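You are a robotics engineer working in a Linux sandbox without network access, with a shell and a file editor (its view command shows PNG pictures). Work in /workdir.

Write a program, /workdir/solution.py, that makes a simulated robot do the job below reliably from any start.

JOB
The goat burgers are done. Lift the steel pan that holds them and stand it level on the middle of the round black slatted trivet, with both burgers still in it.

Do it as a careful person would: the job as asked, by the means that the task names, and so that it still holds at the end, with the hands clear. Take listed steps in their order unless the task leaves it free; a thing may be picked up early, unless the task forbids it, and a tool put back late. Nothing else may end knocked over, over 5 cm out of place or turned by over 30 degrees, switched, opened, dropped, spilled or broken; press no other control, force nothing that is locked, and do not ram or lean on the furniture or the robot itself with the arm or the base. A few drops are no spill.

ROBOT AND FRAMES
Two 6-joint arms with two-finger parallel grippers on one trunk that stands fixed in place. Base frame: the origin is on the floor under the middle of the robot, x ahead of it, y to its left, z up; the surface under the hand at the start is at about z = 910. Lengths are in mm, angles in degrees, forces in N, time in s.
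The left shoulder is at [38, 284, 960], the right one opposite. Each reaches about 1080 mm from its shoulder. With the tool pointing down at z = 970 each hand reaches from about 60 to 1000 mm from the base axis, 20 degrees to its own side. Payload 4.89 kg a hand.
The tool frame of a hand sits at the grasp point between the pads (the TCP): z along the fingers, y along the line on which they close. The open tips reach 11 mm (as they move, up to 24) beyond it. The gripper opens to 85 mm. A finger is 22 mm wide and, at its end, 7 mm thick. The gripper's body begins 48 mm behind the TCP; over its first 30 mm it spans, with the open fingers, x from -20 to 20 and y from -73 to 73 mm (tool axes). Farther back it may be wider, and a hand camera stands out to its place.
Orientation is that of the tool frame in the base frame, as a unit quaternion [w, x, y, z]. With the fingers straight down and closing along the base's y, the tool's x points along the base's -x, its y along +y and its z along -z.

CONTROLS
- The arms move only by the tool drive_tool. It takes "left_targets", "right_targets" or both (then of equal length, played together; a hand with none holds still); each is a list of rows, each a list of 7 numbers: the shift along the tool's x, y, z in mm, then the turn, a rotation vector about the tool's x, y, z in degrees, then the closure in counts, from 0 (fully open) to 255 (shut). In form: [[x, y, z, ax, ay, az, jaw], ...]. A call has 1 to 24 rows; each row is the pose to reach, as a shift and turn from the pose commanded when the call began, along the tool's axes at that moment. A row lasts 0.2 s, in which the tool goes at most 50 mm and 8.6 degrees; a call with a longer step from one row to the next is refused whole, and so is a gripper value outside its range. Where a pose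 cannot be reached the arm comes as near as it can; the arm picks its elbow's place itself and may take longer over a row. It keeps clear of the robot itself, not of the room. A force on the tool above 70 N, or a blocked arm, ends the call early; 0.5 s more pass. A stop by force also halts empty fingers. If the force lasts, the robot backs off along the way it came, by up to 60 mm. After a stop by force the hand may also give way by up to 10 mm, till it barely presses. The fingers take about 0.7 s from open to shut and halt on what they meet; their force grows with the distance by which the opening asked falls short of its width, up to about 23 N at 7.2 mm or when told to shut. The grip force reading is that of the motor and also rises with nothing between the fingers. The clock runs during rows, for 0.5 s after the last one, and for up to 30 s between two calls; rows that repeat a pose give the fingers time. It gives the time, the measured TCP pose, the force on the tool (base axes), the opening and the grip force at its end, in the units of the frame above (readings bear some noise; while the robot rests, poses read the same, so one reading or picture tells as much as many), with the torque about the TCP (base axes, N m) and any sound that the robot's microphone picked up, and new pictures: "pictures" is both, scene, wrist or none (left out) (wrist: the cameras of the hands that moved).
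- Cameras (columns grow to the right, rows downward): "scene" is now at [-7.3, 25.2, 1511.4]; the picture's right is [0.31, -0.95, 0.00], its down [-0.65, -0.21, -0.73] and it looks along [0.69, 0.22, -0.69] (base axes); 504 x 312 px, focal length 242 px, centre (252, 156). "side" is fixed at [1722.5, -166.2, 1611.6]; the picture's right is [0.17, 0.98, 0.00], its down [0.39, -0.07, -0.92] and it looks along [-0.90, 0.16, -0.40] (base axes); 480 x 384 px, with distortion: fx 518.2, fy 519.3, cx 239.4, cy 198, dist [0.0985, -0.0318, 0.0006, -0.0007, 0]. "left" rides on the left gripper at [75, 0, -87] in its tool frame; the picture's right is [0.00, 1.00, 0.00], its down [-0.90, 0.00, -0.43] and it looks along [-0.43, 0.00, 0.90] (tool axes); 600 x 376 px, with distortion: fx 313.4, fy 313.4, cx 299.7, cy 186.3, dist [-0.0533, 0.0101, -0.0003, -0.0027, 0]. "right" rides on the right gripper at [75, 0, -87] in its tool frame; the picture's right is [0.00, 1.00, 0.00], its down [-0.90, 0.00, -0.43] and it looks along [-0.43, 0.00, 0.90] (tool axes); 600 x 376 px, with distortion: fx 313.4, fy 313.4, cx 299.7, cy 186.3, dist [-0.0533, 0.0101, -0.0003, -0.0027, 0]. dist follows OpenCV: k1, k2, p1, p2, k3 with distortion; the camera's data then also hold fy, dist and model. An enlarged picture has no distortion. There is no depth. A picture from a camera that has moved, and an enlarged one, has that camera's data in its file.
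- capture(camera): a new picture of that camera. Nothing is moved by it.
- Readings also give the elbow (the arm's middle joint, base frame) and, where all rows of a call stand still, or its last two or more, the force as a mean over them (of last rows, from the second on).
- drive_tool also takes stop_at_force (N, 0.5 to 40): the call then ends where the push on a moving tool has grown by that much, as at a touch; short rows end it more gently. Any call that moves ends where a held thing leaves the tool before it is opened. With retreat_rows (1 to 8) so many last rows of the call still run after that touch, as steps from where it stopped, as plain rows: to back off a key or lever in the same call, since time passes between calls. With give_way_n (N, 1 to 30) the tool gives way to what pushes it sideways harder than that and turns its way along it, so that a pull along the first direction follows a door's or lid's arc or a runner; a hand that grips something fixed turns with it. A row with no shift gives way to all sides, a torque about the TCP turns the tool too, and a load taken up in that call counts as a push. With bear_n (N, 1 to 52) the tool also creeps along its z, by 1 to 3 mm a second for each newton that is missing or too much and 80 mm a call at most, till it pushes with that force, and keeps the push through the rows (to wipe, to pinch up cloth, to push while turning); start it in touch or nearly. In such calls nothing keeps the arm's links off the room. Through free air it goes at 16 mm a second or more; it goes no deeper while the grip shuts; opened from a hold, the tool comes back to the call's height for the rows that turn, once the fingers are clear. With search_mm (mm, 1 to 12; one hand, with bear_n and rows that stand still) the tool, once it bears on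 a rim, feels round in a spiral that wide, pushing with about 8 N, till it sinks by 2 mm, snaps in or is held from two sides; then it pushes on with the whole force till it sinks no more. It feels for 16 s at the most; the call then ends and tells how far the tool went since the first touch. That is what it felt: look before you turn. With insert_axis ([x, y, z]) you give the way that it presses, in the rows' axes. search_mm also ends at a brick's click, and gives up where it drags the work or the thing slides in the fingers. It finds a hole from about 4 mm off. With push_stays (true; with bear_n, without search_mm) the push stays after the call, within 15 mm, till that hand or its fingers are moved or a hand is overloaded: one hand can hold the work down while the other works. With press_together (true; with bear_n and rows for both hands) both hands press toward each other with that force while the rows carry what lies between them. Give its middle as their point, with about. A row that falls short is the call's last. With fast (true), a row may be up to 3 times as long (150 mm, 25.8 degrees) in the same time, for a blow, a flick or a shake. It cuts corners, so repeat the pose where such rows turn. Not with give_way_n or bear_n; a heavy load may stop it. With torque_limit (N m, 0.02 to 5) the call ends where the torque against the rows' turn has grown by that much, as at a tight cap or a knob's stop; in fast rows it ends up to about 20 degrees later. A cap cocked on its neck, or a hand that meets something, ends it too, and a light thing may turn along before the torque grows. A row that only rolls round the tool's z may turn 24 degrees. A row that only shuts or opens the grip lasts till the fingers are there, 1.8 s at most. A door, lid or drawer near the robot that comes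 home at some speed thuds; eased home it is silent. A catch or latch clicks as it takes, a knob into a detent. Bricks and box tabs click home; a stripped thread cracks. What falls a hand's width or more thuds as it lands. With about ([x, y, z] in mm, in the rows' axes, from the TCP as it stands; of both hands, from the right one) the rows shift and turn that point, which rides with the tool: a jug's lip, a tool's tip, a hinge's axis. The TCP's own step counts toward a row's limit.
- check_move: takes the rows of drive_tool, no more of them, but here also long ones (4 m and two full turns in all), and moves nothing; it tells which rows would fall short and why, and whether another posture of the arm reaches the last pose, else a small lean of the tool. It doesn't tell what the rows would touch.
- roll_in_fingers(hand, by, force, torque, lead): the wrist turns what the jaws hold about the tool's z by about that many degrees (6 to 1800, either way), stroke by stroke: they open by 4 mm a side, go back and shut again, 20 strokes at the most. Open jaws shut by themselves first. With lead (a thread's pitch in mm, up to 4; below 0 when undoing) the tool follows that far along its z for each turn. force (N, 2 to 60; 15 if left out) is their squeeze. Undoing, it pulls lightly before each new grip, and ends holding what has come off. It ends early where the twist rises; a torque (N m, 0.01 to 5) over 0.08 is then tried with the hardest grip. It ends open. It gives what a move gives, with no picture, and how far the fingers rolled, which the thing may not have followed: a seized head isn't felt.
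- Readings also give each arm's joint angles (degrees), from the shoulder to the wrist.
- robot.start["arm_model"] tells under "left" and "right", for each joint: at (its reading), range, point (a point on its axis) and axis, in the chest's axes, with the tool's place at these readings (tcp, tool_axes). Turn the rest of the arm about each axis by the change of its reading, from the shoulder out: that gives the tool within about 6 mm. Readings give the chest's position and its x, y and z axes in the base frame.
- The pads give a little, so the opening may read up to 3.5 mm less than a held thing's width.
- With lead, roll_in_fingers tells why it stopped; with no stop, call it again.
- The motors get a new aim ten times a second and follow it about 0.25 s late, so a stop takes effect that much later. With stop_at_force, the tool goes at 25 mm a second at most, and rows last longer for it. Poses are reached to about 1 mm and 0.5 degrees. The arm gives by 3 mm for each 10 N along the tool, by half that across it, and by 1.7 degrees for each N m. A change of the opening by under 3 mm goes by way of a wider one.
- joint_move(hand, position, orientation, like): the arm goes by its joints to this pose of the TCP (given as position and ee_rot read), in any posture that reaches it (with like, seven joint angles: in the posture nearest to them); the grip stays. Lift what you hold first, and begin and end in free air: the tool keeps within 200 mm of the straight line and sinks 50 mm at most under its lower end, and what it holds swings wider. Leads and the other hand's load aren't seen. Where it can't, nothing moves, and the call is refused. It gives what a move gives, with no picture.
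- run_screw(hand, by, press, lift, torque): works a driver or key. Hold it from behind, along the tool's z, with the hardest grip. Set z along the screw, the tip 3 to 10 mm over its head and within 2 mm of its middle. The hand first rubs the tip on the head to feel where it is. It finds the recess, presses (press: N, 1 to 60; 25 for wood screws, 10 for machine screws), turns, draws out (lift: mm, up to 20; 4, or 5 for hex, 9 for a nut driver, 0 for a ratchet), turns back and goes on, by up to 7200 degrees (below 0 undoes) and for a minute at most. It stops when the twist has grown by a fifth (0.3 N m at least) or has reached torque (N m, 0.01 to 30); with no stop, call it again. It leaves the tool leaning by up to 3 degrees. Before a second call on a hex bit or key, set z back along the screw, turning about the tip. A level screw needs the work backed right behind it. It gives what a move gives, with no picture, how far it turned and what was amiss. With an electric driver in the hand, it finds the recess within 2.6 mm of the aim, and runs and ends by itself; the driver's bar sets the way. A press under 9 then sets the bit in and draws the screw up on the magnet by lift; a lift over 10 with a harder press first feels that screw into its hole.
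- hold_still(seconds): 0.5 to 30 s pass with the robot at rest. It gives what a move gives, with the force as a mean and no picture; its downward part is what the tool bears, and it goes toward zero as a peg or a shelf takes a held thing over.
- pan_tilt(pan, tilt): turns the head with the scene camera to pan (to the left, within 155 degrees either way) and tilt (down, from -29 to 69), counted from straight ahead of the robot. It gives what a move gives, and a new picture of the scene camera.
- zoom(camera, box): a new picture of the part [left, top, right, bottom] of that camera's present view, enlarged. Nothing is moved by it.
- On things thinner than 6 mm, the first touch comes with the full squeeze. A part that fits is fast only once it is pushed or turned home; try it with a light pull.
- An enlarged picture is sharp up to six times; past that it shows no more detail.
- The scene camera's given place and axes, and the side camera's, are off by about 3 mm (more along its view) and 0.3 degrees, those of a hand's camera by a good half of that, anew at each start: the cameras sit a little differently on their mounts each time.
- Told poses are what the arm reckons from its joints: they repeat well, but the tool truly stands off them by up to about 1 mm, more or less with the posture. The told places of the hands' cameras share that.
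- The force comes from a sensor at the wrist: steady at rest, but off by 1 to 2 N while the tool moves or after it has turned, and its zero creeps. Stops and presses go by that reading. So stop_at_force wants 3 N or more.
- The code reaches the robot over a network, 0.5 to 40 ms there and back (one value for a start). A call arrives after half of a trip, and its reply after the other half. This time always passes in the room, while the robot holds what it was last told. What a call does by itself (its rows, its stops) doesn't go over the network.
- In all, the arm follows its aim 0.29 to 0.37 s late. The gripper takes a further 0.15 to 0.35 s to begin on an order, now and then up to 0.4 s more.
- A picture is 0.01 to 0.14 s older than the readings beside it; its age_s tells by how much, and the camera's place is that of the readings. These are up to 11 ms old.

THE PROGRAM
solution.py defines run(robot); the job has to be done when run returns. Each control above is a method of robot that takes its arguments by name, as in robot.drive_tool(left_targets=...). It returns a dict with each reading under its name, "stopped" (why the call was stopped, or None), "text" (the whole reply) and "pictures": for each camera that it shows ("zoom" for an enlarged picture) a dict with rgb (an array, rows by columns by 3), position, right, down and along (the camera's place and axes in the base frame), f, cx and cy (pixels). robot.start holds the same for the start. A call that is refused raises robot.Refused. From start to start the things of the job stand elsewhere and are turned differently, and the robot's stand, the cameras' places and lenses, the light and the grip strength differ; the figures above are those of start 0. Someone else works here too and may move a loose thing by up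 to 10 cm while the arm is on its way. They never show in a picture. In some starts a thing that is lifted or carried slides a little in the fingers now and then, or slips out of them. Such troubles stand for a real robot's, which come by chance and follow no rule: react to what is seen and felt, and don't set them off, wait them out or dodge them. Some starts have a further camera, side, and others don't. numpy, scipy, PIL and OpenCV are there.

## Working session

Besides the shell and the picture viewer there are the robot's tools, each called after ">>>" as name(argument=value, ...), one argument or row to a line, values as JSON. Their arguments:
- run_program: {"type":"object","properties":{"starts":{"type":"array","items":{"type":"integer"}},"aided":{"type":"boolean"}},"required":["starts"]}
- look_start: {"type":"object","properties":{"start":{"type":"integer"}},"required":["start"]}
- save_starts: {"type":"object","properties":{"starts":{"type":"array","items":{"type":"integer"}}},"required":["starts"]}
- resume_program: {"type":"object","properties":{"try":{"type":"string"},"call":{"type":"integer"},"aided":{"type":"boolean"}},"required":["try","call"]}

Start 0 reads:
time_s: 0.0
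left_position: [519.6, 210.5, 1201.5]
left_ee_rot: [0.0, 0.0, 1.0, 0.0]
left_ft_force: [0.0, 0.0, 0.0]
left_moment: [0.0, 0.0, 0.0]
left_finger_gap: 85.2
left_finger_force: 0.1
left_joint angles: [9.1, -0.1, 0.0, 81.5, 81.4, 90.0, 9.1]
left_elbow: [57.8, 413.0, 1385.0]
right_position: [367.1, -126.0, 1264.0]
right_ee_rot: [0.0, 0.0, 1.0, 0.0]
right_ft_force: [0.0, 0.0, 0.0]
right_moment: [0.0, 0.0, 0.0]
right_finger_gap: 85.2
right_finger_force: 0.1
right_joint angles: [25.4, -9.2, 0.0, 80.4, 71.2, 90.0, 25.4]
right_elbow: [-4.0, -443.1, 1380.1]
chest position: [0.0, 0.1, 960.0]
chest axes: [[1.0, 0.0, 0.0], [0.0, 1.0, 0.0], [0.0, 0.0, 1.0]]
head pan, tilt: [17.8, 43.3]
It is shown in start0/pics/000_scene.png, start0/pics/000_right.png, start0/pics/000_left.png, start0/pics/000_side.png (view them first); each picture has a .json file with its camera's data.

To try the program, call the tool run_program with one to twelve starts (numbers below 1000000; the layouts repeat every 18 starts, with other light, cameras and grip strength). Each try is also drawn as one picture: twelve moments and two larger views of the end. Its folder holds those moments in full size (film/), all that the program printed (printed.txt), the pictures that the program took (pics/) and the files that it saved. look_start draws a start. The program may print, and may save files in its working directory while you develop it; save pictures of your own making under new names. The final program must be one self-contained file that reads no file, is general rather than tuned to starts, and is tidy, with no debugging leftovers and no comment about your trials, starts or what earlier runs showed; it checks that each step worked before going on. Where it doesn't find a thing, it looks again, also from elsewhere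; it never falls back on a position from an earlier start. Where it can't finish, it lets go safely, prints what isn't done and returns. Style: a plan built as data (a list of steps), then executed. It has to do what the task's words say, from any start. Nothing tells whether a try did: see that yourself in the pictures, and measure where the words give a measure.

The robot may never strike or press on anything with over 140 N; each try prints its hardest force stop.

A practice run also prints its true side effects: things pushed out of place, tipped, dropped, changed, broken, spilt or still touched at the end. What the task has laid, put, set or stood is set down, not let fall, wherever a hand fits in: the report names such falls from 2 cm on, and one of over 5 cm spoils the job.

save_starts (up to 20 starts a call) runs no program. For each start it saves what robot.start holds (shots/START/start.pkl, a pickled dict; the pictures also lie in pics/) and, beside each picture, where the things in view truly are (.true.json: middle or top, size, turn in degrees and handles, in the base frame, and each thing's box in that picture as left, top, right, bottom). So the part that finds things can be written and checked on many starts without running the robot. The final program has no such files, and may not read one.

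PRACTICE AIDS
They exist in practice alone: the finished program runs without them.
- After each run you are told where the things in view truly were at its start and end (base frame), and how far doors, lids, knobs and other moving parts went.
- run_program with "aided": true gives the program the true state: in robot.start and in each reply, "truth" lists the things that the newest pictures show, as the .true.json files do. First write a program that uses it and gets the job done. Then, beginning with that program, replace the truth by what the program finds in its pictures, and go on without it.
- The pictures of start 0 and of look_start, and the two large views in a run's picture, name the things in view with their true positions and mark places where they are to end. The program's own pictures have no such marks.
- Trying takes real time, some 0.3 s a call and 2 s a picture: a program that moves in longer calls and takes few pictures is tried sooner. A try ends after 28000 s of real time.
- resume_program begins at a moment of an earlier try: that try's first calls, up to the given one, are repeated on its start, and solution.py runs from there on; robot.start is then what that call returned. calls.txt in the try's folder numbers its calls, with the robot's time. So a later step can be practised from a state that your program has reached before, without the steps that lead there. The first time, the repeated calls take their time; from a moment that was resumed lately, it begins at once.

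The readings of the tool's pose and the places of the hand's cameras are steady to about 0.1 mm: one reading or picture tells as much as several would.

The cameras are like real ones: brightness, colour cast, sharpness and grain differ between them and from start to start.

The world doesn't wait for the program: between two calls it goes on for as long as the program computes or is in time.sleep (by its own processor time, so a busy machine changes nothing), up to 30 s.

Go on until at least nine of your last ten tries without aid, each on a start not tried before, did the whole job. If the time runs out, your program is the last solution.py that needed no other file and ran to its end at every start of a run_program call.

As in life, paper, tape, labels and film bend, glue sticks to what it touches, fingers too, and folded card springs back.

```bash
cd /workdir; ls -laR . | head -50; cat start0/pics/*.json; nproc; python -c "import cv2, scipy, numpy, sys; print(cv2.__version__, scipy.__version__, numpy.__version__, sys.version)"
```

```text
.:
total 16
drwxr-xr-x  4 agent agent 4096 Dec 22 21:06 .
drwxr-xr-x 22 root  root  4096 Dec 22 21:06 ..
drwxr-xr-x  2 agent agent 4096 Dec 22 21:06 pics
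drwxr-xr-x  3 agent agent 4096 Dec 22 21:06 start0

./pics:
total 8
drwxr-xr-x 2 agent agent 4096 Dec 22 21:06 .
drwxr-xr-x 4 agent agent 4096 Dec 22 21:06 ..

./start0:
total 12
drwxr-xr-x 3 agent agent 4096 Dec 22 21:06 .
drwxr-xr-x 4 agent agent 4096 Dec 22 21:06 ..
drwxr-xr-x 2 agent agent 4096 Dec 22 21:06 pics

./start0/pics:
total 1184
drwxr-xr-x 2 agent agent   4096 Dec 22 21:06 .
drwxr-xr-x 3 agent agent   4096 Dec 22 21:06 ..
-rw-r--r-- 1 agent agent    273 Jan  1  1970 000_left.json
-rw-r--r-- 1 agent agent 315450 Jan  1  1970 000_left.png
-rw-r--r-- 1 agent agent    274 Jan  1  1970 000_right.json
-rw-r--r-- 1 agent agent 342993 Jan  1  1970 000_right.png
-rw-r--r-- 1 agent agent    194 Jan  1  1970 000_scene.json
-rw-r--r-- 1 agent agent 238574 Jan  1  1970 000_scene.png
-rw-r--r-- 1 agent agent    275 Jan  1  1970 000_side.json
-rw-r--r-- 1 agent agent 282550 Jan  1  1970 000_side.png
{"position": [444.0, 210.6, 1290.0], "right": [-0.0012, 1.0, 0.0002], "down": [0.9027, 0.0011, 0.4301], "along": [0.4301, 0.0007, -0.9027], "f": 313.4, "cx": 299.7, "cy": 186.3, "fy": 313.4, "dist": [-0.0533, 0.0101, -0.0003, -0.0027, 0], "model": "radial", "age_s": 0.025}{"position": [290.7, -126.4, 1351.2], "right": [-0.0015, 1.0, 0.0005], "down": [0.9025, 0.0011, 0.4305], "along": [0.4305, 0.0011, -0.9025], "f": 313.4, "cx": 299.7, "cy": 186.3, "fy": 313.4, "dist": [-0.0533, 0.0101, -0.0003, -0.0027, 0], "model": "radial", "age_s": 0.047}{"position": [-7.3, 25.2, 1511.4], "right": [0.3056, -0.9522, 0.0], "down": [-0.6533, -0.2097, -0.7275], "along": [0.6927, 0.2223, -0.6861], "f": 241.9, "cx": 252.0, "cy": 156.0, "age_s": 0.023}{"position": [1722.5, -166.2, 1611.6], "right": [0.1738, 0.9848, 0.0], "down": [0.3912, -0.069, -0.9177], "along": [-0.9038, 0.1595, -0.3972], "f":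 518.2, "cx": 239.4, "cy": 198.0, "fy": 519.3, "dist": [0.0985, -0.0318, 0.0006, -0.0007, 0], "model": "radial", "age_s": 0.096}2
4.12.0 1.16.1 2.3.5 3.13.15 (main, Aug  5 2026, 12:25:43) [GCC 15.3.0]
```

View /workdir/start0/pics/000_scene.png

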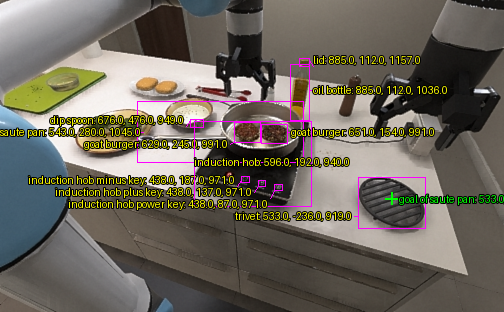

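View /workdir/start0/pics/000_right.png

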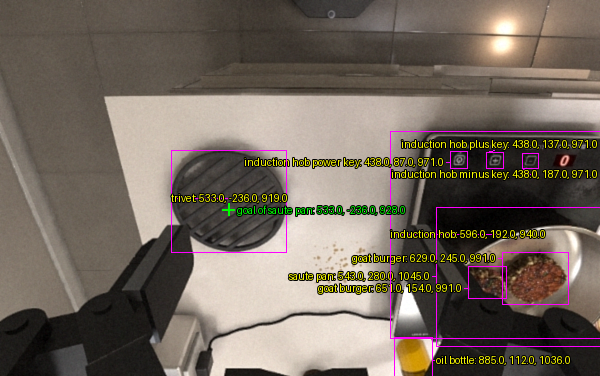

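View /workdir/start0/pics/000_left.png

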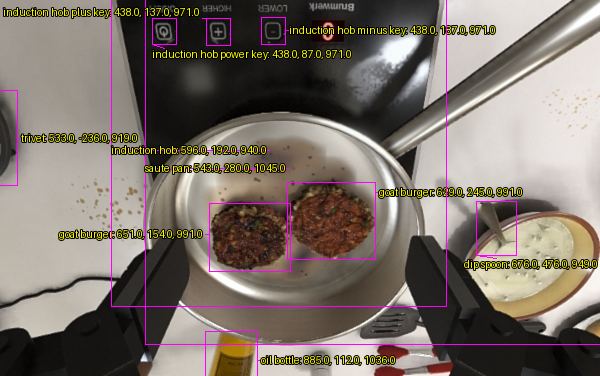

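View /workdir/start0/pics/000_side.png

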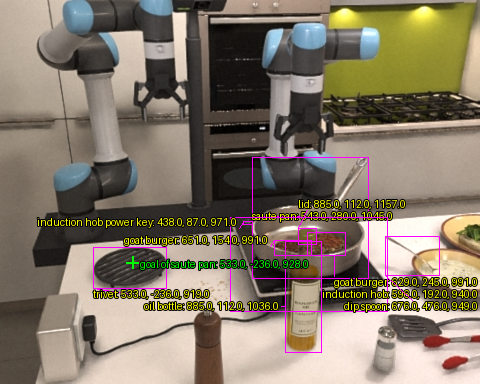

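>>> save_starts(
  starts=[0,1,2,3,4,5,6,7,8,9,10,11,12,13,14,15,16,17],
)

```text
shots/0: start.pkl, pics/000_scene.true.json, pics/000_right.true.json, pics/000_left.true.json, pics/000_side.true.json
shots/1: start.pkl, pics/000_scene.true.json, pics/000_right.true.json, pics/000_left.true.json, pics/000_side.true.json
shots/2: start.pkl, pics/000_scene.true.json, pics/000_right.true.json, pics/000_left.true.json, pics/000_side.true.json
shots/3: start.pkl, pics/000_scene.true.json, pics/000_right.true.json, pics/000_left.true.json, pics/000_side.true.json
shots/4: start.pkl, pics/000_scene.true.json, pics/000_right.true.json, pics/000_left.true.json, pics/000_side.true.json
shots/5: start.pkl, pics/000_scene.true.json, pics/000_right.true.json, pics/000_left.true.json, pics/000_side.true.json
shots/6: start.pkl, pics/000_scene.true.json, pics/000_right.true.json, pics/000_left.true.json, pics/000_side.true.json
shots/7: start.pkl, pics/000_scene.true.json, pics/000_right.true.json, pics/000_left.true.json, pics/000_side.true.json
shots/8: start.pkl, pics/000_scene.true.json, pics/000_right.true.json, pics/000_left.true.json, pics/000_side.true.json
shots/9: start.pkl, pics/000_scene.true.json, pics/000_right.true.json, pics/000_left.true.json, pics/000_side.true.json
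shots/10: start.pkl, pics/000_scene.true.json, pics/000_right.true.json, pics/000_left.true.json, pics/000_side.true.json
shots/11: start.pkl, pics/000_scene.true.json, pics/000_right.true.json, pics/000_left.true.json, pics/000_side.true.json
shots/12: start.pkl, pics/000_scene.true.json, pics/000_right.true.json, pics/000_left.true.json, pics/000_side.true.json
shots/13: start.pkl, pics/000_scene.true.json, pics/000_right.true.json, pics/000_left.true.json, pics/000_side.true.json
shots/14: start.pkl, pics/000_scene.true.json, pics/000_right.true.json, pics/000_left.true.json, pics/000_side.true.json
shots/15: start.pkl, pics/000_scene.true.json, pics/000_right.true.json, pics/000_left.true.json, pics/000_side.true.json
shots/16: start.pkl, pics/000_scene.true.json, pics/000_right.true.json, pics/000_left.true.json, pics/000_side.true.json
shots/17: start.pkl, pics/000_scene.true.json, pics/000_right.true.json, pics/000_left.true.json, pics/000_side.true.json
```

```bash
cd /workdir; ls -R shots/0; cat shots/0/pics/000_scene.true.json; echo; python -c "
import pickle,pprint
s=pickle.load(open('shots/0/start.pkl','rb'))
for k,v in s.items():
    if k=='pictures':
        for c,p in v.items():
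            print(c,{a:(b if a!='rgb' else b.shape) for a,b in p.items()})
    else: print(k,repr(v))
"
```

```text
shots/0:
pics
start.pkl

shots/0/pics:
000_left.json
000_left.png
000_left.true.json
000_right.json
000_right.png
000_right.true.json
000_scene.json
000_scene.png
000_scene.true.json
000_side.json
000_side.png
000_side.true.json
{"time_s": 0.0, "things": [{"name": "saute pan", "centre": [543.0, 280.0, 1045.0], "size": [506.0, 261.0, 149.0], "yaw": 137.0, "tilt": 0, "foot_top_z": [971.0, 1120.0], "handles": [[447.0, 369.0, 1070.0]], "box": [137, 101, 303, 162]}, {"name": "trivet", "top": [533.0, -236.0, 928.0], "size": [122.0, 122.0], "yaw": 127.0}, {"name": "goat burger", "centre": [629.0, 245.0, 991.0], "corners": [[585.0, 253.0, 987.0], [618.0, 199.0, 984.0], [673.0, 244.0, 988.0], [628.0, 294.0, 987.0]], "top_z": 1006.0, "box": [234, 122, 260, 142]}, {"name": "induction hob minus key", "centre": [438.0, 187.0, 971.0], "handles": [[438.0, 187.0, 973.0]], "moves": "slides", "axis": [0.0, 0.0, -1.0], "now": -0.0, "shut_open": [0.0, 2.0], "box": [241, 176, 249, 182]}, {"name": "goat burger", "centre": [651.0, 154.0, 991.0], "corners": [[626.0, 193.0, 987.0], [624.0, 117.0, 990.0], [676.0, 117.0, 1001.0], [675.0, 189.0, 987.0]], "top_z": 1006.0, "box": [261, 124, 287, 143]}, {"name": "induction hob plus key", "centre": [438.0, 137.0, 971.0], "handles": [[438.0, 137.0, 973.0]], "moves": "slides", "axis": [0.0, 0.0, -1.0], "now": -0.0, "shut_open": [0.0, 2.0], "box": [258, 180, 265, 186]}, {"name": "induction hob", "centre": [596.0, 192.0, 940.0], "size": [300.0, 382.0, 61.0], "yaw": 90.0, "tilt": 0, "foot_top_z": [910.0, 971.0], "box": [194, 121, 311, 206]}, {"name": "induction hob power key", "centre": [438.0, 87.0, 971.0], "handles": [[438.0, 87.0, 973.0]],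 "moves": "slides", "axis": [0.0, 0.0, -1.0], "now": -0.0, "shut_open": [0.0, 2.0], "box": [274, 184, 282, 190]}, {"name": "lid", "centre": [885.0, 112.0, 1157.0], "size": [33.0, 33.0, 17.0], "yaw": 85.0, "tilt": 0, "foot_top_z": [1148.0, 1165.0], "box": [299, 58, 309, 66]}, {"name": "trivet", "centre": [533.0, -236.0, 919.0], "size": [180.0, 180.0, 18.0], "yaw": 127.0, "tilt": 0, "foot_top_z": [910.0, 928.0], "box": [358, 177, 425, 228]}, {"name": "dip spoon", "centre": [676.0, 476.0, 949.0], "size": [197.0, 40.0, 22.0], "yaw": -138.0, "tilt": 18, "foot_top_z": [908.0, 991.0], "box": [190, 119, 203, 127]}, {"name": "oil bottle", "centre": [885.0, 112.0, 1036.0], "size": [62.0, 62.0, 252.0], "yaw": 85.0, "tilt": 0, "foot_top_z": [910.0, 1162.0], "box": [290, 64, 309, 120]}]}
stopped None
text 'time_s: 0.0\nleft_position: [519.6, 210.5, 1201.5]\nleft_ee_rot: [0.0, 0.0, 1.0, 0.0]\nleft_ft_force: [0.0, 0.0, 0.0]\nleft_moment: [0.0, 0.0, 0.0]\nleft_finger_gap: 85.2\nleft_finger_force: 0.1\nleft_joint angles: [9.1, -0.1, 0.0, 81.5, 81.4, 90.0, 9.1]\nleft_elbow: [57.8, 413.0, 1385.0]\nright_position: [367.1, -126.0, 1264.0]\nright_ee_rot: [0.0, 0.0, 1.0, 0.0]\nright_ft_force: [0.0, 0.0, 0.0]\nright_moment: [0.0, 0.0, 0.0]\nright_finger_gap: 85.2\nright_finger_force: 0.1\nright_joint angles: [25.4, -9.2, 0.0, 80.4, 71.2, 90.0, 25.4]\nright_elbow: [-4.0, -443.1, 1380.1]\nchest position: [0.0, 0.1, 960.0]\nchest axes: [[1.0, 0.0, 0.0], [0.0, 1.0, 0.0], [0.0, 0.0, 1.0]]\nhead pan, tilt: [17.8, 43.3]'
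time_s 0.0
left_position [519.6, 210.5, 1201.5]
left_ee_rot [0.0, 0.0, 1.0, 0.0]
left_ft_force [0.0, 0.0, 0.0]
left_moment [0.0, 0.0, 0.0]
left_finger_gap 85.2
left_finger_force 0.1
left_joint angles [9.1, -0.1, 0.0, 81.5, 81.4, 90.0, 9.1]
left_elbow [57.8, 413.0, 1385.0]
right_position [367.1, -126.0, 1264.0]
right_ee_rot [0.0, 0.0, 1.0, 0.0]
right_ft_force [0.0, 0.0, 0.0]
right_moment [0.0, 0.0, 0.0]
right_finger_gap 85.2
right_finger_force 0.1
right_joint angles [25.4, -9.2, 0.0, 80.4, 71.2, 90.0, 25.4]
right_elbow [-4.0, -443.1, 1380.1]
chest position [0.0, 0.1, 960.0]
chest axes [[1.0, 0.0, 0.0], [0.0, 1.0, 0.0], [0.0, 0.0, 1.0]]
head pan, tilt [17.8, 43.3]
scene {'position': array([  -7.3,   25.2, 1511.4]), 'right': array([ 0.3056, -0.9522,  0.    ]), 'down': array([-0.6533, -0.2097, -0.7275]), 'along': array([ 0.6927,  0.2223, -0.6861]), 'f': 241.9, 'cx': 252.0, 'cy': 156.0, 'age_s': 0.023, 'rgb': (312, 504, 3)}
right {'position': array([ 290.7, -126.4, 1351.2]), 'right': array([-1.5e-03,  1.0e+00,  5.0e-04]), 'down': array([0.9025, 0.0011, 0.4305]), 'along': array([ 0.4305,  0.0011, -0.9025]), 'f': 313.4, 'cx': 299.7, 'cy': 186.3, 'fy': 313.4, 'dist': array([-0.0533,  0.0101, -0.0003, -0.0027,  0.    ]), 'model': 'radial', 'age_s': 0.047, 'rgb': (376, 600, 3)}
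left {'position': array([ 444. ,  210.6, 1290. ]), 'right': array([-1.2e-03,  1.0e+00,  2.0e-04]), 'down': array([0.9027, 0.0011, 0.4301]), 'along': array([ 4.301e-01,  7.000e-04, -9.027e-01]), 'f': 313.4, 'cx': 299.7, 'cy': 186.3, 'fy': 313.4, 'dist': array([-0.0533,  0.0101, -0.0003, -0.0027,  0.    ]), 'model': 'radial', 'age_s': 0.025, 'rgb': (376, 600, 3)}
side {'position': array([1722.5, -166.2, 1611.6]), 'right': array([0.1738, 0.9848, 0.    ]), 'down': array([ 0.3912, -0.069 , -0.9177]), 'along': array([-0.9038,  0.1595, -0.3972]), 'f': 518.2, 'cx': 239.4, 'cy': 198.0, 'fy': 519.3, 'dist': array([ 0.0985, -0.0318,  0.0006, -0.0007,  0.    ]), 'model': 'radial', 'age_s': 0.096, 'rgb': (384, 480, 3)}
arm_model {'left': {'at': [9.12, -0.08, 0.0, 81.48, 81.39, 90.0, 9.11], 'range': [[-170.0, 170.0], [-95.0, 112.0], [0.0, 0.0], [2.0, 164.0], [-66.0, 273.0], [-170.0, 170.0], [-175.0, 175.0]], 'point': [[60.0, 420.0, 0.0], [38.1, 283.7, 0.0], [38.1, 283.7, 0.0], [58.3, 413.2, 425.0], [441.0, 351.8, 483.6], [420.9, 226.4, 483.6], [519.6, 210.5, 383.6]], 'axis': [[0.0, 0.0, -1.0], [0.1584, 0.9874, 0.0], [0.0, 0.0, 0.0], [0.1584, 0.9874, 0.0], [-0.1584, -0.9874, 0.0], [0.9874, -0.1584, -0.0001], [0.0001, 0.0, 1.0]], 'slides': [False, False, False, False, False, False, False], 'tcp': [519.6, 210.5, 241.6], 'tool_axes': [[-1.0, 0.0002, 0.0001], [0.0002, 1.0, 0.0], [-0.0001, 0.0, -1.0]]}, 'right': {'at': [25.38, -9.18, 0.0, 80.38, 71.21, 89.99, 25.39], 'range': [[-170.0, 170.0], [-95.0, 112.0], [0.0, 0.0], [2.0, 164.0], [-66.0, 273.0], [-170.0, 170.0], [-175.0, 175.0]], 'point': [[60.0, -420.0, 0.0], [0.9, -295.3, 0.0], [0.9, -295.3, 0.0], [-4.3, -442.7, 419.6], [331.0, -283.7, 545.9], [276.6, -169.0, 545.9], [367.0, -126.1, 445.9]], 'axis': [[0.0, 0.0, 1.0], [-0.4286, 0.9035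, 0.0], [0.0, 0.0, 0.0], [-0.4286, 0.9035, 0.0], [0.4286, -0.9035, 0.0], [-0.9035, -0.4286, -0.0002], [0.0001, 0.0003, -1.0]], 'slides': [False, False, False, False, False, False, False], 'tcp': [367.0, -126.0, 303.9], 'tool_axes': [[-1.0, 0.0002, -0.0001], [0.0002, 1.0, 0.0003], [0.0001, 0.0003, -1.0]]}}
```

```bash
cd /workdir; cat > dump.py <<'E'
import pickle,json,glob,sys,numpy as np
for i in map(int,sys.argv[1:]):
    s=pickle.load(open(f'shots/{i}/start.pkl','rb'))
    T={}
    for f in glob.glob(f'shots/{i}/pics/*.true.json'):
        for t in json.load(open(f))['things']:
            t.pop('box',None)
            T[(t['name'],str(t.get('centre',t.get('top'))))]=t
    print('==',i,s['left_position'],s['right_position'],s['left_ee_rot'],s['right_ee_rot'],s['chest position'],s['head pan, tilt'],list(s['pictures']),[ (p['f'],p['rgb'].shape[:2]) for p in s['pictures'].values()])
    for k,t in sorted(T.items()):
        if k[0] in('saute pan','trivet','induction hob','oil bottle') and 'centre' in t: print('   ',t)
    print('   ',sorted(set(k[0] for k in T)))
E
python dump.py $(seq 0 17)
cat > mont.py <<'E'
import sys
from PIL import Image,ImageDraw
out,cols=sys.argv[1],int(sys.argv[2]); fs=sys.argv[3:]
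ims=[Image.open(f).convert('RGB') for f in fs]
w=max(i.width for i in ims);h=max(i.height for i in ims)
M=Image.new('RGB',(w*cols,h*((len(ims)+cols-1)//cols)))
for k,i in enumerate(ims):
    ImageDraw.Draw(i).text((2,2),fs[k][-40:],fill=(255,255,0))
    M.paste(i,(w*(k%cols),h*(k//cols)))
M.save(out)
E
python mont.py m1.png 3 $(for i in $(seq 0 8); do echo shots/$i/pics/000_scene.png; done); python mont.py m2.png 3 $(for i in $(seq 9 17); do echo shots/$i/pics/000_scene.png; done)
```

```text
== 0 [519.6, 210.5, 1201.5] [367.1, -126.0, 1264.0] [0.0, 0.0, 1.0, 0.0] [0.0, 0.0, 1.0, 0.0] [0.0, 0.1, 960.0] [17.8, 43.3] ['scene', 'right', 'left', 'side'] [(241.9, (312, 504)), (313.4, (376, 600)), (313.4, (376, 600)), (518.2, (384, 480))]
    {'name': 'induction hob', 'centre': [596.0, 192.0, 940.0], 'size': [300.0, 382.0, 61.0], 'yaw': 90.0, 'tilt': 0, 'foot_top_z': [910.0, 971.0]}
    {'name': 'oil bottle', 'centre': [885.0, 112.0, 1036.0], 'size': [62.0, 62.0, 252.0], 'yaw': 85.0, 'tilt': 0, 'foot_top_z': [910.0, 1162.0]}
    {'name': 'saute pan', 'centre': [543.0, 280.0, 1045.0], 'size': [506.0, 261.0, 149.0], 'yaw': 137.0, 'tilt': 0, 'foot_top_z': [971.0, 1120.0], 'handles': [[447.0, 369.0, 1070.0]]}
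    {'name': 'trivet', 'centre': [533.0, -236.0, 919.0], 'size': [180.0, 180.0, 18.0], 'yaw': 127.0, 'tilt': 0, 'foot_top_z': [910.0, 928.0]}
    ['dip spoon', 'goat burger', 'induction hob', 'induction hob minus key', 'induction hob plus key', 'induction hob power key', 'lid', 'oil bottle', 'saute pan', 'trivet']
== 1 [445.8, 161.1, 1208.6] [341.9, -183.3, 1295.4] [0.0, 0.0, 1.0, 0.0] [0.0, 0.0, 1.0, 0.001] [-0.1, -0.1, 960.0] [11.6, 42.2] ['scene', 'right', 'left', 'side'] [(206.7, (312, 504)), (313.4, (376, 600)), (313.4, (376, 600)), (518.2, (384, 480))]
    {'name': 'induction hob', 'centre': [596.0, 192.0, 940.0], 'size': [300.0, 382.0, 61.0], 'yaw': 90.0, 'tilt': 0, 'foot_top_z': [910.0, 971.0]}
    {'name': 'saute pan', 'centre': [543.0, 280.0, 1045.0], 'size': [506.0, 261.0, 149.0], 'yaw': 137.0, 'tilt': 0, 'foot_top_z': [971.0, 1120.0], 'handles': [[447.0, 369.0, 1070.0]]}
    ['goat burger', 'induction hob', 'induction hob minus key', 'induction hob plus key', 'induction hob power key', 'lid', 'saute pan', 'trivet']
== 2 [432.4, 193.7, 1257.0] [379.2, -81.6, 1262.3] [0.0, 0.0, 1.0, 0.001] [0.0, 0.0, 1.0, 0.0] [-0.1, -0.1, 959.9] [28.2, 42.9] ['scene', 'right', 'left', 'side'] [(236.0, (312, 504)), (313.4, (376, 600)), (313.4, (376, 600)), (518.2, (384, 480))]
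    {'name': 'induction hob', 'centre': [596.0, 192.0, 940.0], 'size': [300.0, 382.0, 61.0], 'yaw': 90.0, 'tilt': 0, 'foot_top_z': [910.0, 971.0]}
    {'name': 'saute pan', 'centre': [543.0, 280.0, 1045.0], 'size': [506.0, 261.0, 149.0], 'yaw': 137.0, 'tilt': 0, 'foot_top_z': [971.0, 1120.0], 'handles': [[447.0, 369.0, 1070.0]]}
    {'name': 'trivet', 'centre': [518.0, -112.0, 919.0], 'size': [180.0, 180.0, 18.0], 'yaw': 37.0, 'tilt': 0, 'foot_top_z': [910.0, 928.0]}
    ['goat burger', 'induction hob', 'induction hob minus key', 'induction hob plus key', 'induction hob power key', 'saute pan', 'trivet']
== 3 [355.1, 155.6, 1300.3] [355.5, -155.6, 1273.8] [0.0, 0.0, 1.0, 0.0] [0.0, 0.0, 1.0, 0.001] [0.0, -0.3, 960.1] [17.3, 44.2] ['scene', 'right', 'left', 'side'] [(226.0, (312, 504)), (313.4, (376, 600)), (313.4, (376, 600)), (518.2, (384, 480))]
    {'name': 'induction hob', 'centre': [546.0, 192.0, 940.0], 'size': [300.0, 382.0, 61.0], 'yaw': 90.0, 'tilt': 0, 'foot_top_z': [910.0, 971.0]}
    {'name': 'saute pan', 'centre': [493.0, 280.0, 1045.0], 'size': [506.0, 261.0, 149.0], 'yaw': 137.0, 'tilt': 0, 'foot_top_z': [971.0, 1120.0], 'handles': [[397.0, 369.0, 1070.0]]}
    {'name': 'trivet', 'centre': [545.0, -249.0, 919.0], 'size': [180.0, 180.0, 18.0], 'yaw': -95.0, 'tilt': 0, 'foot_top_z': [910.0, 928.0]}
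    ['goat burger', 'induction hob', 'induction hob minus key', 'induction hob plus key', 'induction hob power key', 'saute pan', 'trivet']
== 4 [485.6, 279.6, 1236.6] [362.3, -138.2, 1285.6] [0.0, 0.0, 1.0, 0.0] [-0.001, 0.0, 1.0, 0.002] [-0.1, 0.2, 960.0] [21.6, 41.9] ['scene', 'right', 'left', 'side'] [(247.9, (312, 504)), (313.4, (376, 600)), (313.4, (376, 600)), (518.2, (384, 480))]
    {'name': 'induction hob', 'centre': [646.0, 192.0, 940.0], 'size': [300.0, 382.0, 61.0], 'yaw': 90.0, 'tilt': 0, 'foot_top_z': [910.0, 971.0]}
    {'name': 'saute pan', 'centre': [593.0, 280.0, 1045.0], 'size': [506.0, 261.0, 149.0], 'yaw': 137.0, 'tilt': 0, 'foot_top_z': [971.0, 1120.0], 'handles': [[497.0, 369.0, 1070.0]]}
    {'name': 'trivet', 'centre': [582.0, -159.0, 919.0], 'size': [180.0, 180.0, 18.0], 'yaw': 51.0, 'tilt': 0, 'foot_top_z': [910.0, 928.0]}
    ['dip spoon', 'goat burger', 'induction hob', 'induction hob minus key', 'induction hob plus key', 'induction hob power key', 'saute pan', 'trivet']
== 5 [424.8, 210.0, 1241.4] [445.9, -161.2, 1239.9] [0.001, 0.001, 1.0, 0.0] [0.0, 0.0, 1.0, 0.0] [-0.0, -0.0, 960.0] [17.5, 43.6] ['scene', 'right', 'left', 'side'] [(246.1, (312, 504)), (313.4, (376, 600)), (313.4, (376, 600)), (424.1, (384, 480))]
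    {'name': 'induction hob', 'centre': [596.0, 142.0, 940.0], 'size': [300.0, 382.0, 61.0], 'yaw': 90.0, 'tilt': 0, 'foot_top_z': [910.0, 971.0]}
    {'name': 'saute pan', 'centre': [543.0, 230.0, 1045.0], 'size': [506.0, 261.0, 149.0], 'yaw': 137.0, 'tilt': 0, 'foot_top_z': [971.0, 1120.0], 'handles': [[447.0, 319.0, 1070.0]]}
    {'name': 'trivet', 'centre': [544.0, -168.0, 919.0], 'size': [180.0, 180.0, 18.0], 'yaw': 53.0, 'tilt': 0, 'foot_top_z': [910.0, 928.0]}
    ['goat burger', 'induction hob', 'induction hob minus key', 'induction hob plus key', 'induction hob power key', 'saute pan', 'trivet']
== 6 [481.7, 286.7, 1251.2] [519.5, -211.5, 1196.4] [0.0, 0.0, 1.0, 0.0] [0.0, 0.001, 1.0, 0.0] [-0.1, 0.0, 960.1] [19.1, 46.8] ['scene', 'right', 'left', 'side'] [(190.5, (312, 504)), (313.4, (376, 600)), (313.4, (376, 600)), (518.2, (384, 480))]
    {'name': 'induction hob', 'centre': [596.0, 192.0, 940.0], 'size': [300.0, 382.0, 61.0], 'yaw': 90.0, 'tilt': 0, 'foot_top_z': [910.0, 971.0]}
    {'name': 'saute pan', 'centre': [543.0, 280.0, 1045.0], 'size': [506.0, 261.0, 149.0], 'yaw': 137.0, 'tilt': 0, 'foot_top_z': [971.0, 1120.0], 'handles': [[447.0, 369.0, 1070.0]]}
    {'name': 'trivet', 'centre': [528.0, -169.0, 919.0], 'size': [180.0, 180.0, 18.0], 'yaw': -101.0, 'tilt': 0, 'foot_top_z': [910.0, 928.0]}
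    ['dip spoon', 'goat burger', 'induction hob', 'induction hob cord', 'induction hob minus key', 'induction hob plug', 'induction hob plus key', 'induction hob power key', 'lid', 'saute pan', 'trivet', 'utensil drawer']
== 7 [348.5, 169.8, 1298.3] [360.0, -143.7, 1296.7] [0.0, 0.0, 1.0, 0.0] [0.0, 0.0, 1.0, 0.002] [-0.1, -0.1, 960.1] [15.7, 45.4] ['scene', 'right', 'left', 'side'] [(205.8, (312, 504)), (313.4, (376, 600)), (313.4, (376, 600)), (407.8, (384, 480))]
    {'name': 'induction hob', 'centre': [596.0, 142.0, 940.0], 'size': [300.0, 382.0, 61.0], 'yaw': 90.0, 'tilt': 0, 'foot_top_z': [910.0, 971.0]}
    {'name': 'saute pan', 'centre': [543.0, 230.0, 1045.0], 'size': [506.0, 261.0, 149.0], 'yaw': 137.0, 'tilt': 0, 'foot_top_z': [971.0, 1120.0], 'handles': [[447.0, 319.0, 1070.0]]}
    {'name': 'trivet', 'centre': [459.0, -190.0, 919.0], 'size': [180.0, 180.0, 18.0], 'yaw': -39.0, 'tilt': 0, 'foot_top_z': [910.0, 928.0]}
    ['goat burger', 'induction hob', 'induction hob minus key', 'induction hob plus key', 'induction hob power key', 'saute pan', 'trivet']
== 8 [395.6, 261.9, 1286.3] [463.4, -101.8, 1197.5] [0.0, 0.0, 1.0, 0.0] [0.0, 0.0, 1.0, 0.0] [0.1, 0.0, 960.1] [29.6, 38.7] ['scene', 'right', 'left', 'side'] [(229.3, (312, 504)), (313.4, (376, 600)), (313.4, (376, 600)), (494.4, (384, 480))]
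    {'name': 'induction hob', 'centre': [646.0, 242.0, 940.0], 'size': [300.0, 382.0, 61.0], 'yaw': 90.0, 'tilt': 0, 'foot_top_z': [910.0, 971.0]}
    {'name': 'saute pan', 'centre': [593.0, 330.0, 1045.0], 'size': [506.0, 261.0, 149.0], 'yaw': 137.0, 'tilt': 0, 'foot_top_z': [971.0, 1120.0], 'handles': [[497.0, 419.0, 1070.0]]}
    {'name': 'trivet', 'centre': [647.0, -80.0, 919.0], 'size': [180.0, 180.0, 18.0], 'yaw': 70.0, 'tilt': 0, 'foot_top_z': [910.0, 928.0]}
    ['goat burger', 'induction hob', 'induction hob minus key', 'induction hob plus key', 'induction hob power key', 'saute pan', 'trivet']
== 9 [520.4, 209.5, 1201.8] [367.6, -124.6, 1268.3] [-0.001, 0.0, 1.0, 0.003] [0.0, 0.0, 1.0, 0.001] [-0.2, -0.1, 960.0] [19.3, 46.0] ['scene', 'right', 'left', 'side'] [(206.3, (312, 504)), (313.4, (376, 600)), (313.4, (376, 600)), (497.9, (384, 480))]
    {'name': 'induction hob', 'centre': [646.0, 192.0, 940.0], 'size': [300.0, 382.0, 61.0], 'yaw': 90.0, 'tilt': 0, 'foot_top_z': [910.0, 971.0]}
    {'name': 'saute pan', 'centre': [593.0, 280.0, 1045.0], 'size': [506.0, 261.0, 149.0], 'yaw': 137.0, 'tilt': 0, 'foot_top_z': [971.0, 1120.0], 'handles': [[497.0, 369.0, 1070.0]]}
    {'name': 'trivet', 'centre': [552.0, -189.0, 919.0], 'size': [180.0, 180.0, 18.0], 'yaw': -54.0, 'tilt': 0, 'foot_top_z': [910.0, 928.0]}
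    ['dip spoon', 'goat burger', 'induction hob', 'induction hob minus key', 'induction hob plus key', 'induction hob power key', 'lid', 'saute pan', 'trivet']
== 10 [357.1, 151.6, 1288.1] [512.5, -281.9, 1229.5] [0.0, 0.0, 1.0, 0.0] [0.0, 0.0, 1.0, 0.001] [0.1, 0.1, 960.0] [21.0, 46.7] ['scene', 'right', 'left', 'side'] [(206.8, (312, 504)), (313.4, (376, 600)), (313.4, (376, 600)), (486.8, (384, 480))]
    {'name': 'induction hob', 'centre': [546.0, 142.0, 940.0], 'size': [300.0, 382.0, 61.0], 'yaw': 90.0, 'tilt': 0, 'foot_top_z': [910.0, 971.0]}
    {'name': 'saute pan', 'centre': [493.0, 230.0, 1045.0], 'size': [506.0, 261.0, 149.0], 'yaw': 137.0, 'tilt': 0, 'foot_top_z': [971.0, 1120.0], 'handles': [[397.0, 319.0, 1070.0]]}
    {'name': 'trivet', 'centre': [438.0, -221.0, 919.0], 'size': [180.0, 180.0, 18.0], 'yaw': -149.0, 'tilt': 0, 'foot_top_z': [910.0, 928.0]}
    ['goat burger', 'induction hob', 'induction hob cord', 'induction hob minus key', 'induction hob plug', 'induction hob plus key', 'induction hob power key', 'saute pan', 'trivet']
== 11 [402.4, 251.5, 1297.2] [382.4, -64.1, 1242.5] [0.001, 0.0, 1.0, 0.0] [0.0, 0.0, 1.0, 0.0] [0.1, -0.1, 959.9] [20.9, 50.3] ['scene', 'right', 'left', 'side'] [(235.7, (312, 504)), (313.4, (376, 600)), (313.4, (376, 600)), (502.0, (384, 480))]
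    {'name': 'induction hob', 'centre': [596.0, 242.0, 940.0], 'size': [300.0, 382.0, 61.0], 'yaw': 90.0, 'tilt': 0, 'foot_top_z': [910.0, 971.0]}
    {'name': 'saute pan', 'centre': [543.0, 330.0, 1045.0], 'size': [506.0, 261.0, 149.0], 'yaw': 137.0, 'tilt': 0, 'foot_top_z': [971.0, 1120.0], 'handles': [[447.0, 419.0, 1070.0]]}
    {'name': 'trivet', 'centre': [610.0, -100.0, 919.0], 'size': [180.0, 180.0, 18.0], 'yaw': -32.0, 'tilt': 0, 'foot_top_z': [910.0, 928.0]}
    ['goat burger', 'induction hob', 'induction hob minus key', 'induction hob plus key', 'induction hob power key', 'saute pan', 'trivet']
== 12 [483.1, 284.0, 1201.2] [451.2, -146.0, 1222.4] [0.0, 0.0, 1.0, 0.0] [0.001, 0.0, 1.0, 0.0] [0.0, 0.1, 959.8] [23.9, 48.6] ['scene', 'right', 'left', 'side'] [(253.5, (312, 504)), (313.4, (376, 600)), (313.4, (376, 600)), (482.6, (384, 480))]
    {'name': 'induction hob', 'centre': [646.0, 192.0, 940.0], 'size': [300.0, 382.0, 61.0], 'yaw': 90.0, 'tilt': 0, 'foot_top_z': [910.0, 971.0]}
    {'name': 'saute pan', 'centre': [593.0, 280.0, 1045.0], 'size': [506.0, 261.0, 149.0], 'yaw': 137.0, 'tilt': 0, 'foot_top_z': [971.0, 1120.0], 'handles': [[497.0, 369.0, 1070.0]]}
    {'name': 'trivet', 'centre': [658.0, -118.0, 919.0], 'size': [180.0, 180.0, 18.0], 'yaw': 134.0, 'tilt': 0, 'foot_top_z': [910.0, 928.0]}
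    ['dip spoon', 'goat burger', 'induction hob', 'induction hob minus key', 'induction hob plus key', 'induction hob power key', 'saute pan', 'trivet']
== 13 [414.3, 229.6, 1263.3] [380.7, -75.6, 1255.3] [-0.001, -0.001, 1.0, -0.001] [0.0, 0.0, 1.0, -0.001] [-0.2, 0.0, 960.0] [25.5, 52.1] ['scene', 'right', 'left', 'side'] [(194.7, (312, 504)), (313.4, (376, 600)), (313.4, (376, 600)), (425.8, (384, 480))]
    {'name': 'induction hob', 'centre': [546.0, 242.0, 940.0], 'size': [300.0, 382.0, 61.0], 'yaw': 90.0, 'tilt': 0, 'foot_top_z': [910.0, 971.0]}
    {'name': 'saute pan', 'centre': [493.0, 330.0, 1045.0], 'size': [506.0, 261.0, 149.0], 'yaw': 137.0, 'tilt': 0, 'foot_top_z': [971.0, 1120.0], 'handles': [[397.0, 419.0, 1070.0]]}
    {'name': 'trivet', 'centre': [492.0, -54.0, 919.0], 'size': [180.0, 180.0, 18.0], 'yaw': 70.0, 'tilt': 0, 'foot_top_z': [910.0, 928.0]}
    ['goat burger', 'induction hob', 'induction hob minus key', 'induction hob plus key', 'induction hob power key', 'lid', 'saute pan', 'trivet']
== 14 [494.9, 263.4, 1194.4] [375.2, -98.2, 1258.7] [0.0, 0.0, 1.0, 0.0] [0.0, 0.0, 1.0, 0.0] [-0.1, -0.1, 959.8] [20.9, 40.2] ['scene', 'right', 'left', 'side'] [(197.6, (312, 504)), (313.4, (376, 600)), (313.4, (376, 600)), (518.2, (384, 480))]
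    {'name': 'induction hob', 'centre': [596.0, 242.0, 940.0], 'size': [300.0, 382.0, 61.0], 'yaw': 90.0, 'tilt': 0, 'foot_top_z': [910.0, 971.0]}
    {'name': 'oil bottle', 'centre': [885.0, 162.0, 1036.0], 'size': [62.0, 62.0, 252.0], 'yaw': 85.0, 'tilt': 0, 'foot_top_z': [910.0, 1162.0]}
    {'name': 'saute pan', 'centre': [543.0, 330.0, 1045.0], 'size': [506.0, 261.0, 149.0], 'yaw': 137.0, 'tilt': 0, 'foot_top_z': [971.0, 1120.0], 'handles': [[447.0, 419.0, 1070.0]]}
    {'name': 'trivet', 'centre': [490.0, -137.0, 919.0], 'size': [180.0, 180.0, 18.0], 'yaw': 136.0, 'tilt': 0, 'foot_top_z': [910.0, 928.0]}
    ['dip spoon', 'goat burger', 'induction hob', 'induction hob minus key', 'induction hob plus key', 'induction hob power key', 'lid', 'oil bottle', 'saute pan', 'trivet']
== 15 [367.9, 121.4, 1253.5] [342.6, -181.6, 1295.4] [0.0, 0.0, 1.0, -0.001] [0.0, 0.0, 1.0, 0.002] [0.1, -0.0, 959.9] [10.5, 45.2] ['scene', 'right', 'left', 'side'] [(187.2, (312, 504)), (313.4, (376, 600)), (313.4, (376, 600)), (518.2, (384, 480))]
    {'name': 'induction hob', 'centre': [596.0, 192.0, 940.0], 'size': [300.0, 382.0, 61.0], 'yaw': 90.0, 'tilt': 0, 'foot_top_z': [910.0, 971.0]}
    {'name': 'saute pan', 'centre': [543.0, 280.0, 1045.0], 'size': [506.0, 261.0, 149.0], 'yaw': 137.0, 'tilt': 0, 'foot_top_z': [971.0, 1120.0], 'handles': [[447.0, 369.0, 1070.0]]}
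    ['goat burger', 'induction hob', 'induction hob minus key', 'induction hob plus key', 'induction hob power key', 'saute pan', 'trivet']
== 16 [495.9, 262.1, 1236.3] [353.7, -159.0, 1291.0] [0.001, 0.0, 1.0, 0.0] [0.0, 0.0, 1.0, 0.003] [0.1, -0.0, 960.1] [15.3, 40.9] ['scene', 'right', 'left', 'side'] [(213.6, (312, 504)), (313.4, (376, 600)), (313.4, (376, 600)), (453.8, (384, 480))]
    {'name': 'induction hob', 'centre': [596.0, 242.0, 940.0], 'size': [300.0, 382.0, 61.0], 'yaw': 90.0, 'tilt': 0, 'foot_top_z': [910.0, 971.0]}
    {'name': 'saute pan', 'centre': [543.0, 330.0, 1045.0], 'size': [506.0, 261.0, 149.0], 'yaw': 137.0, 'tilt': 0, 'foot_top_z': [971.0, 1120.0], 'handles': [[447.0, 419.0, 1070.0]]}
    ['goat burger', 'induction hob', 'induction hob minus key', 'induction hob plus key', 'induction hob power key', 'lid', 'saute pan', 'trivet']
== 17 [508.3, 236.7, 1191.8] [508.9, -233.2, 1224.8] [-0.001, 0.0, 1.0, 0.0] [-0.001, -0.001, 1.0, 0.0] [-0.0, 0.1, 960.1] [17.2, 48.8] ['scene', 'right', 'left', 'side'] [(247.1, (312, 504)), (313.4, (376, 600)), (313.4, (376, 600)), (435.9, (384, 480))]
    {'name': 'induction hob', 'centre': [596.0, 192.0, 940.0], 'size': [300.0, 382.0, 61.0], 'yaw': 90.0, 'tilt': 0, 'foot_top_z': [910.0, 971.0]}
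    {'name': 'oil bottle', 'centre': [885.0, 112.0, 1036.0], 'size': [62.0, 62.0, 252.0], 'yaw': 85.0, 'tilt': 0, 'foot_top_z': [910.0, 1162.0]}
    {'name': 'saute pan', 'centre': [543.0, 280.0, 1045.0], 'size': [506.0, 261.0, 149.0], 'yaw': 137.0, 'tilt': 0, 'foot_top_z': [971.0, 1120.0], 'handles': [[447.0, 369.0, 1070.0]]}
    {'name': 'trivet', 'centre': [599.0, -151.0, 919.0], 'size': [180.0, 180.0, 18.0], 'yaw': -132.0, 'tilt': 0, 'foot_top_z': [910.0, 928.0]}
    ['dip spoon', 'goat burger', 'induction hob', 'induction hob cord', 'induction hob minus key', 'induction hob plug', 'induction hob plus key', 'induction hob power key', 'lid', 'oil bottle', 'saute pan', 'trivet']
```

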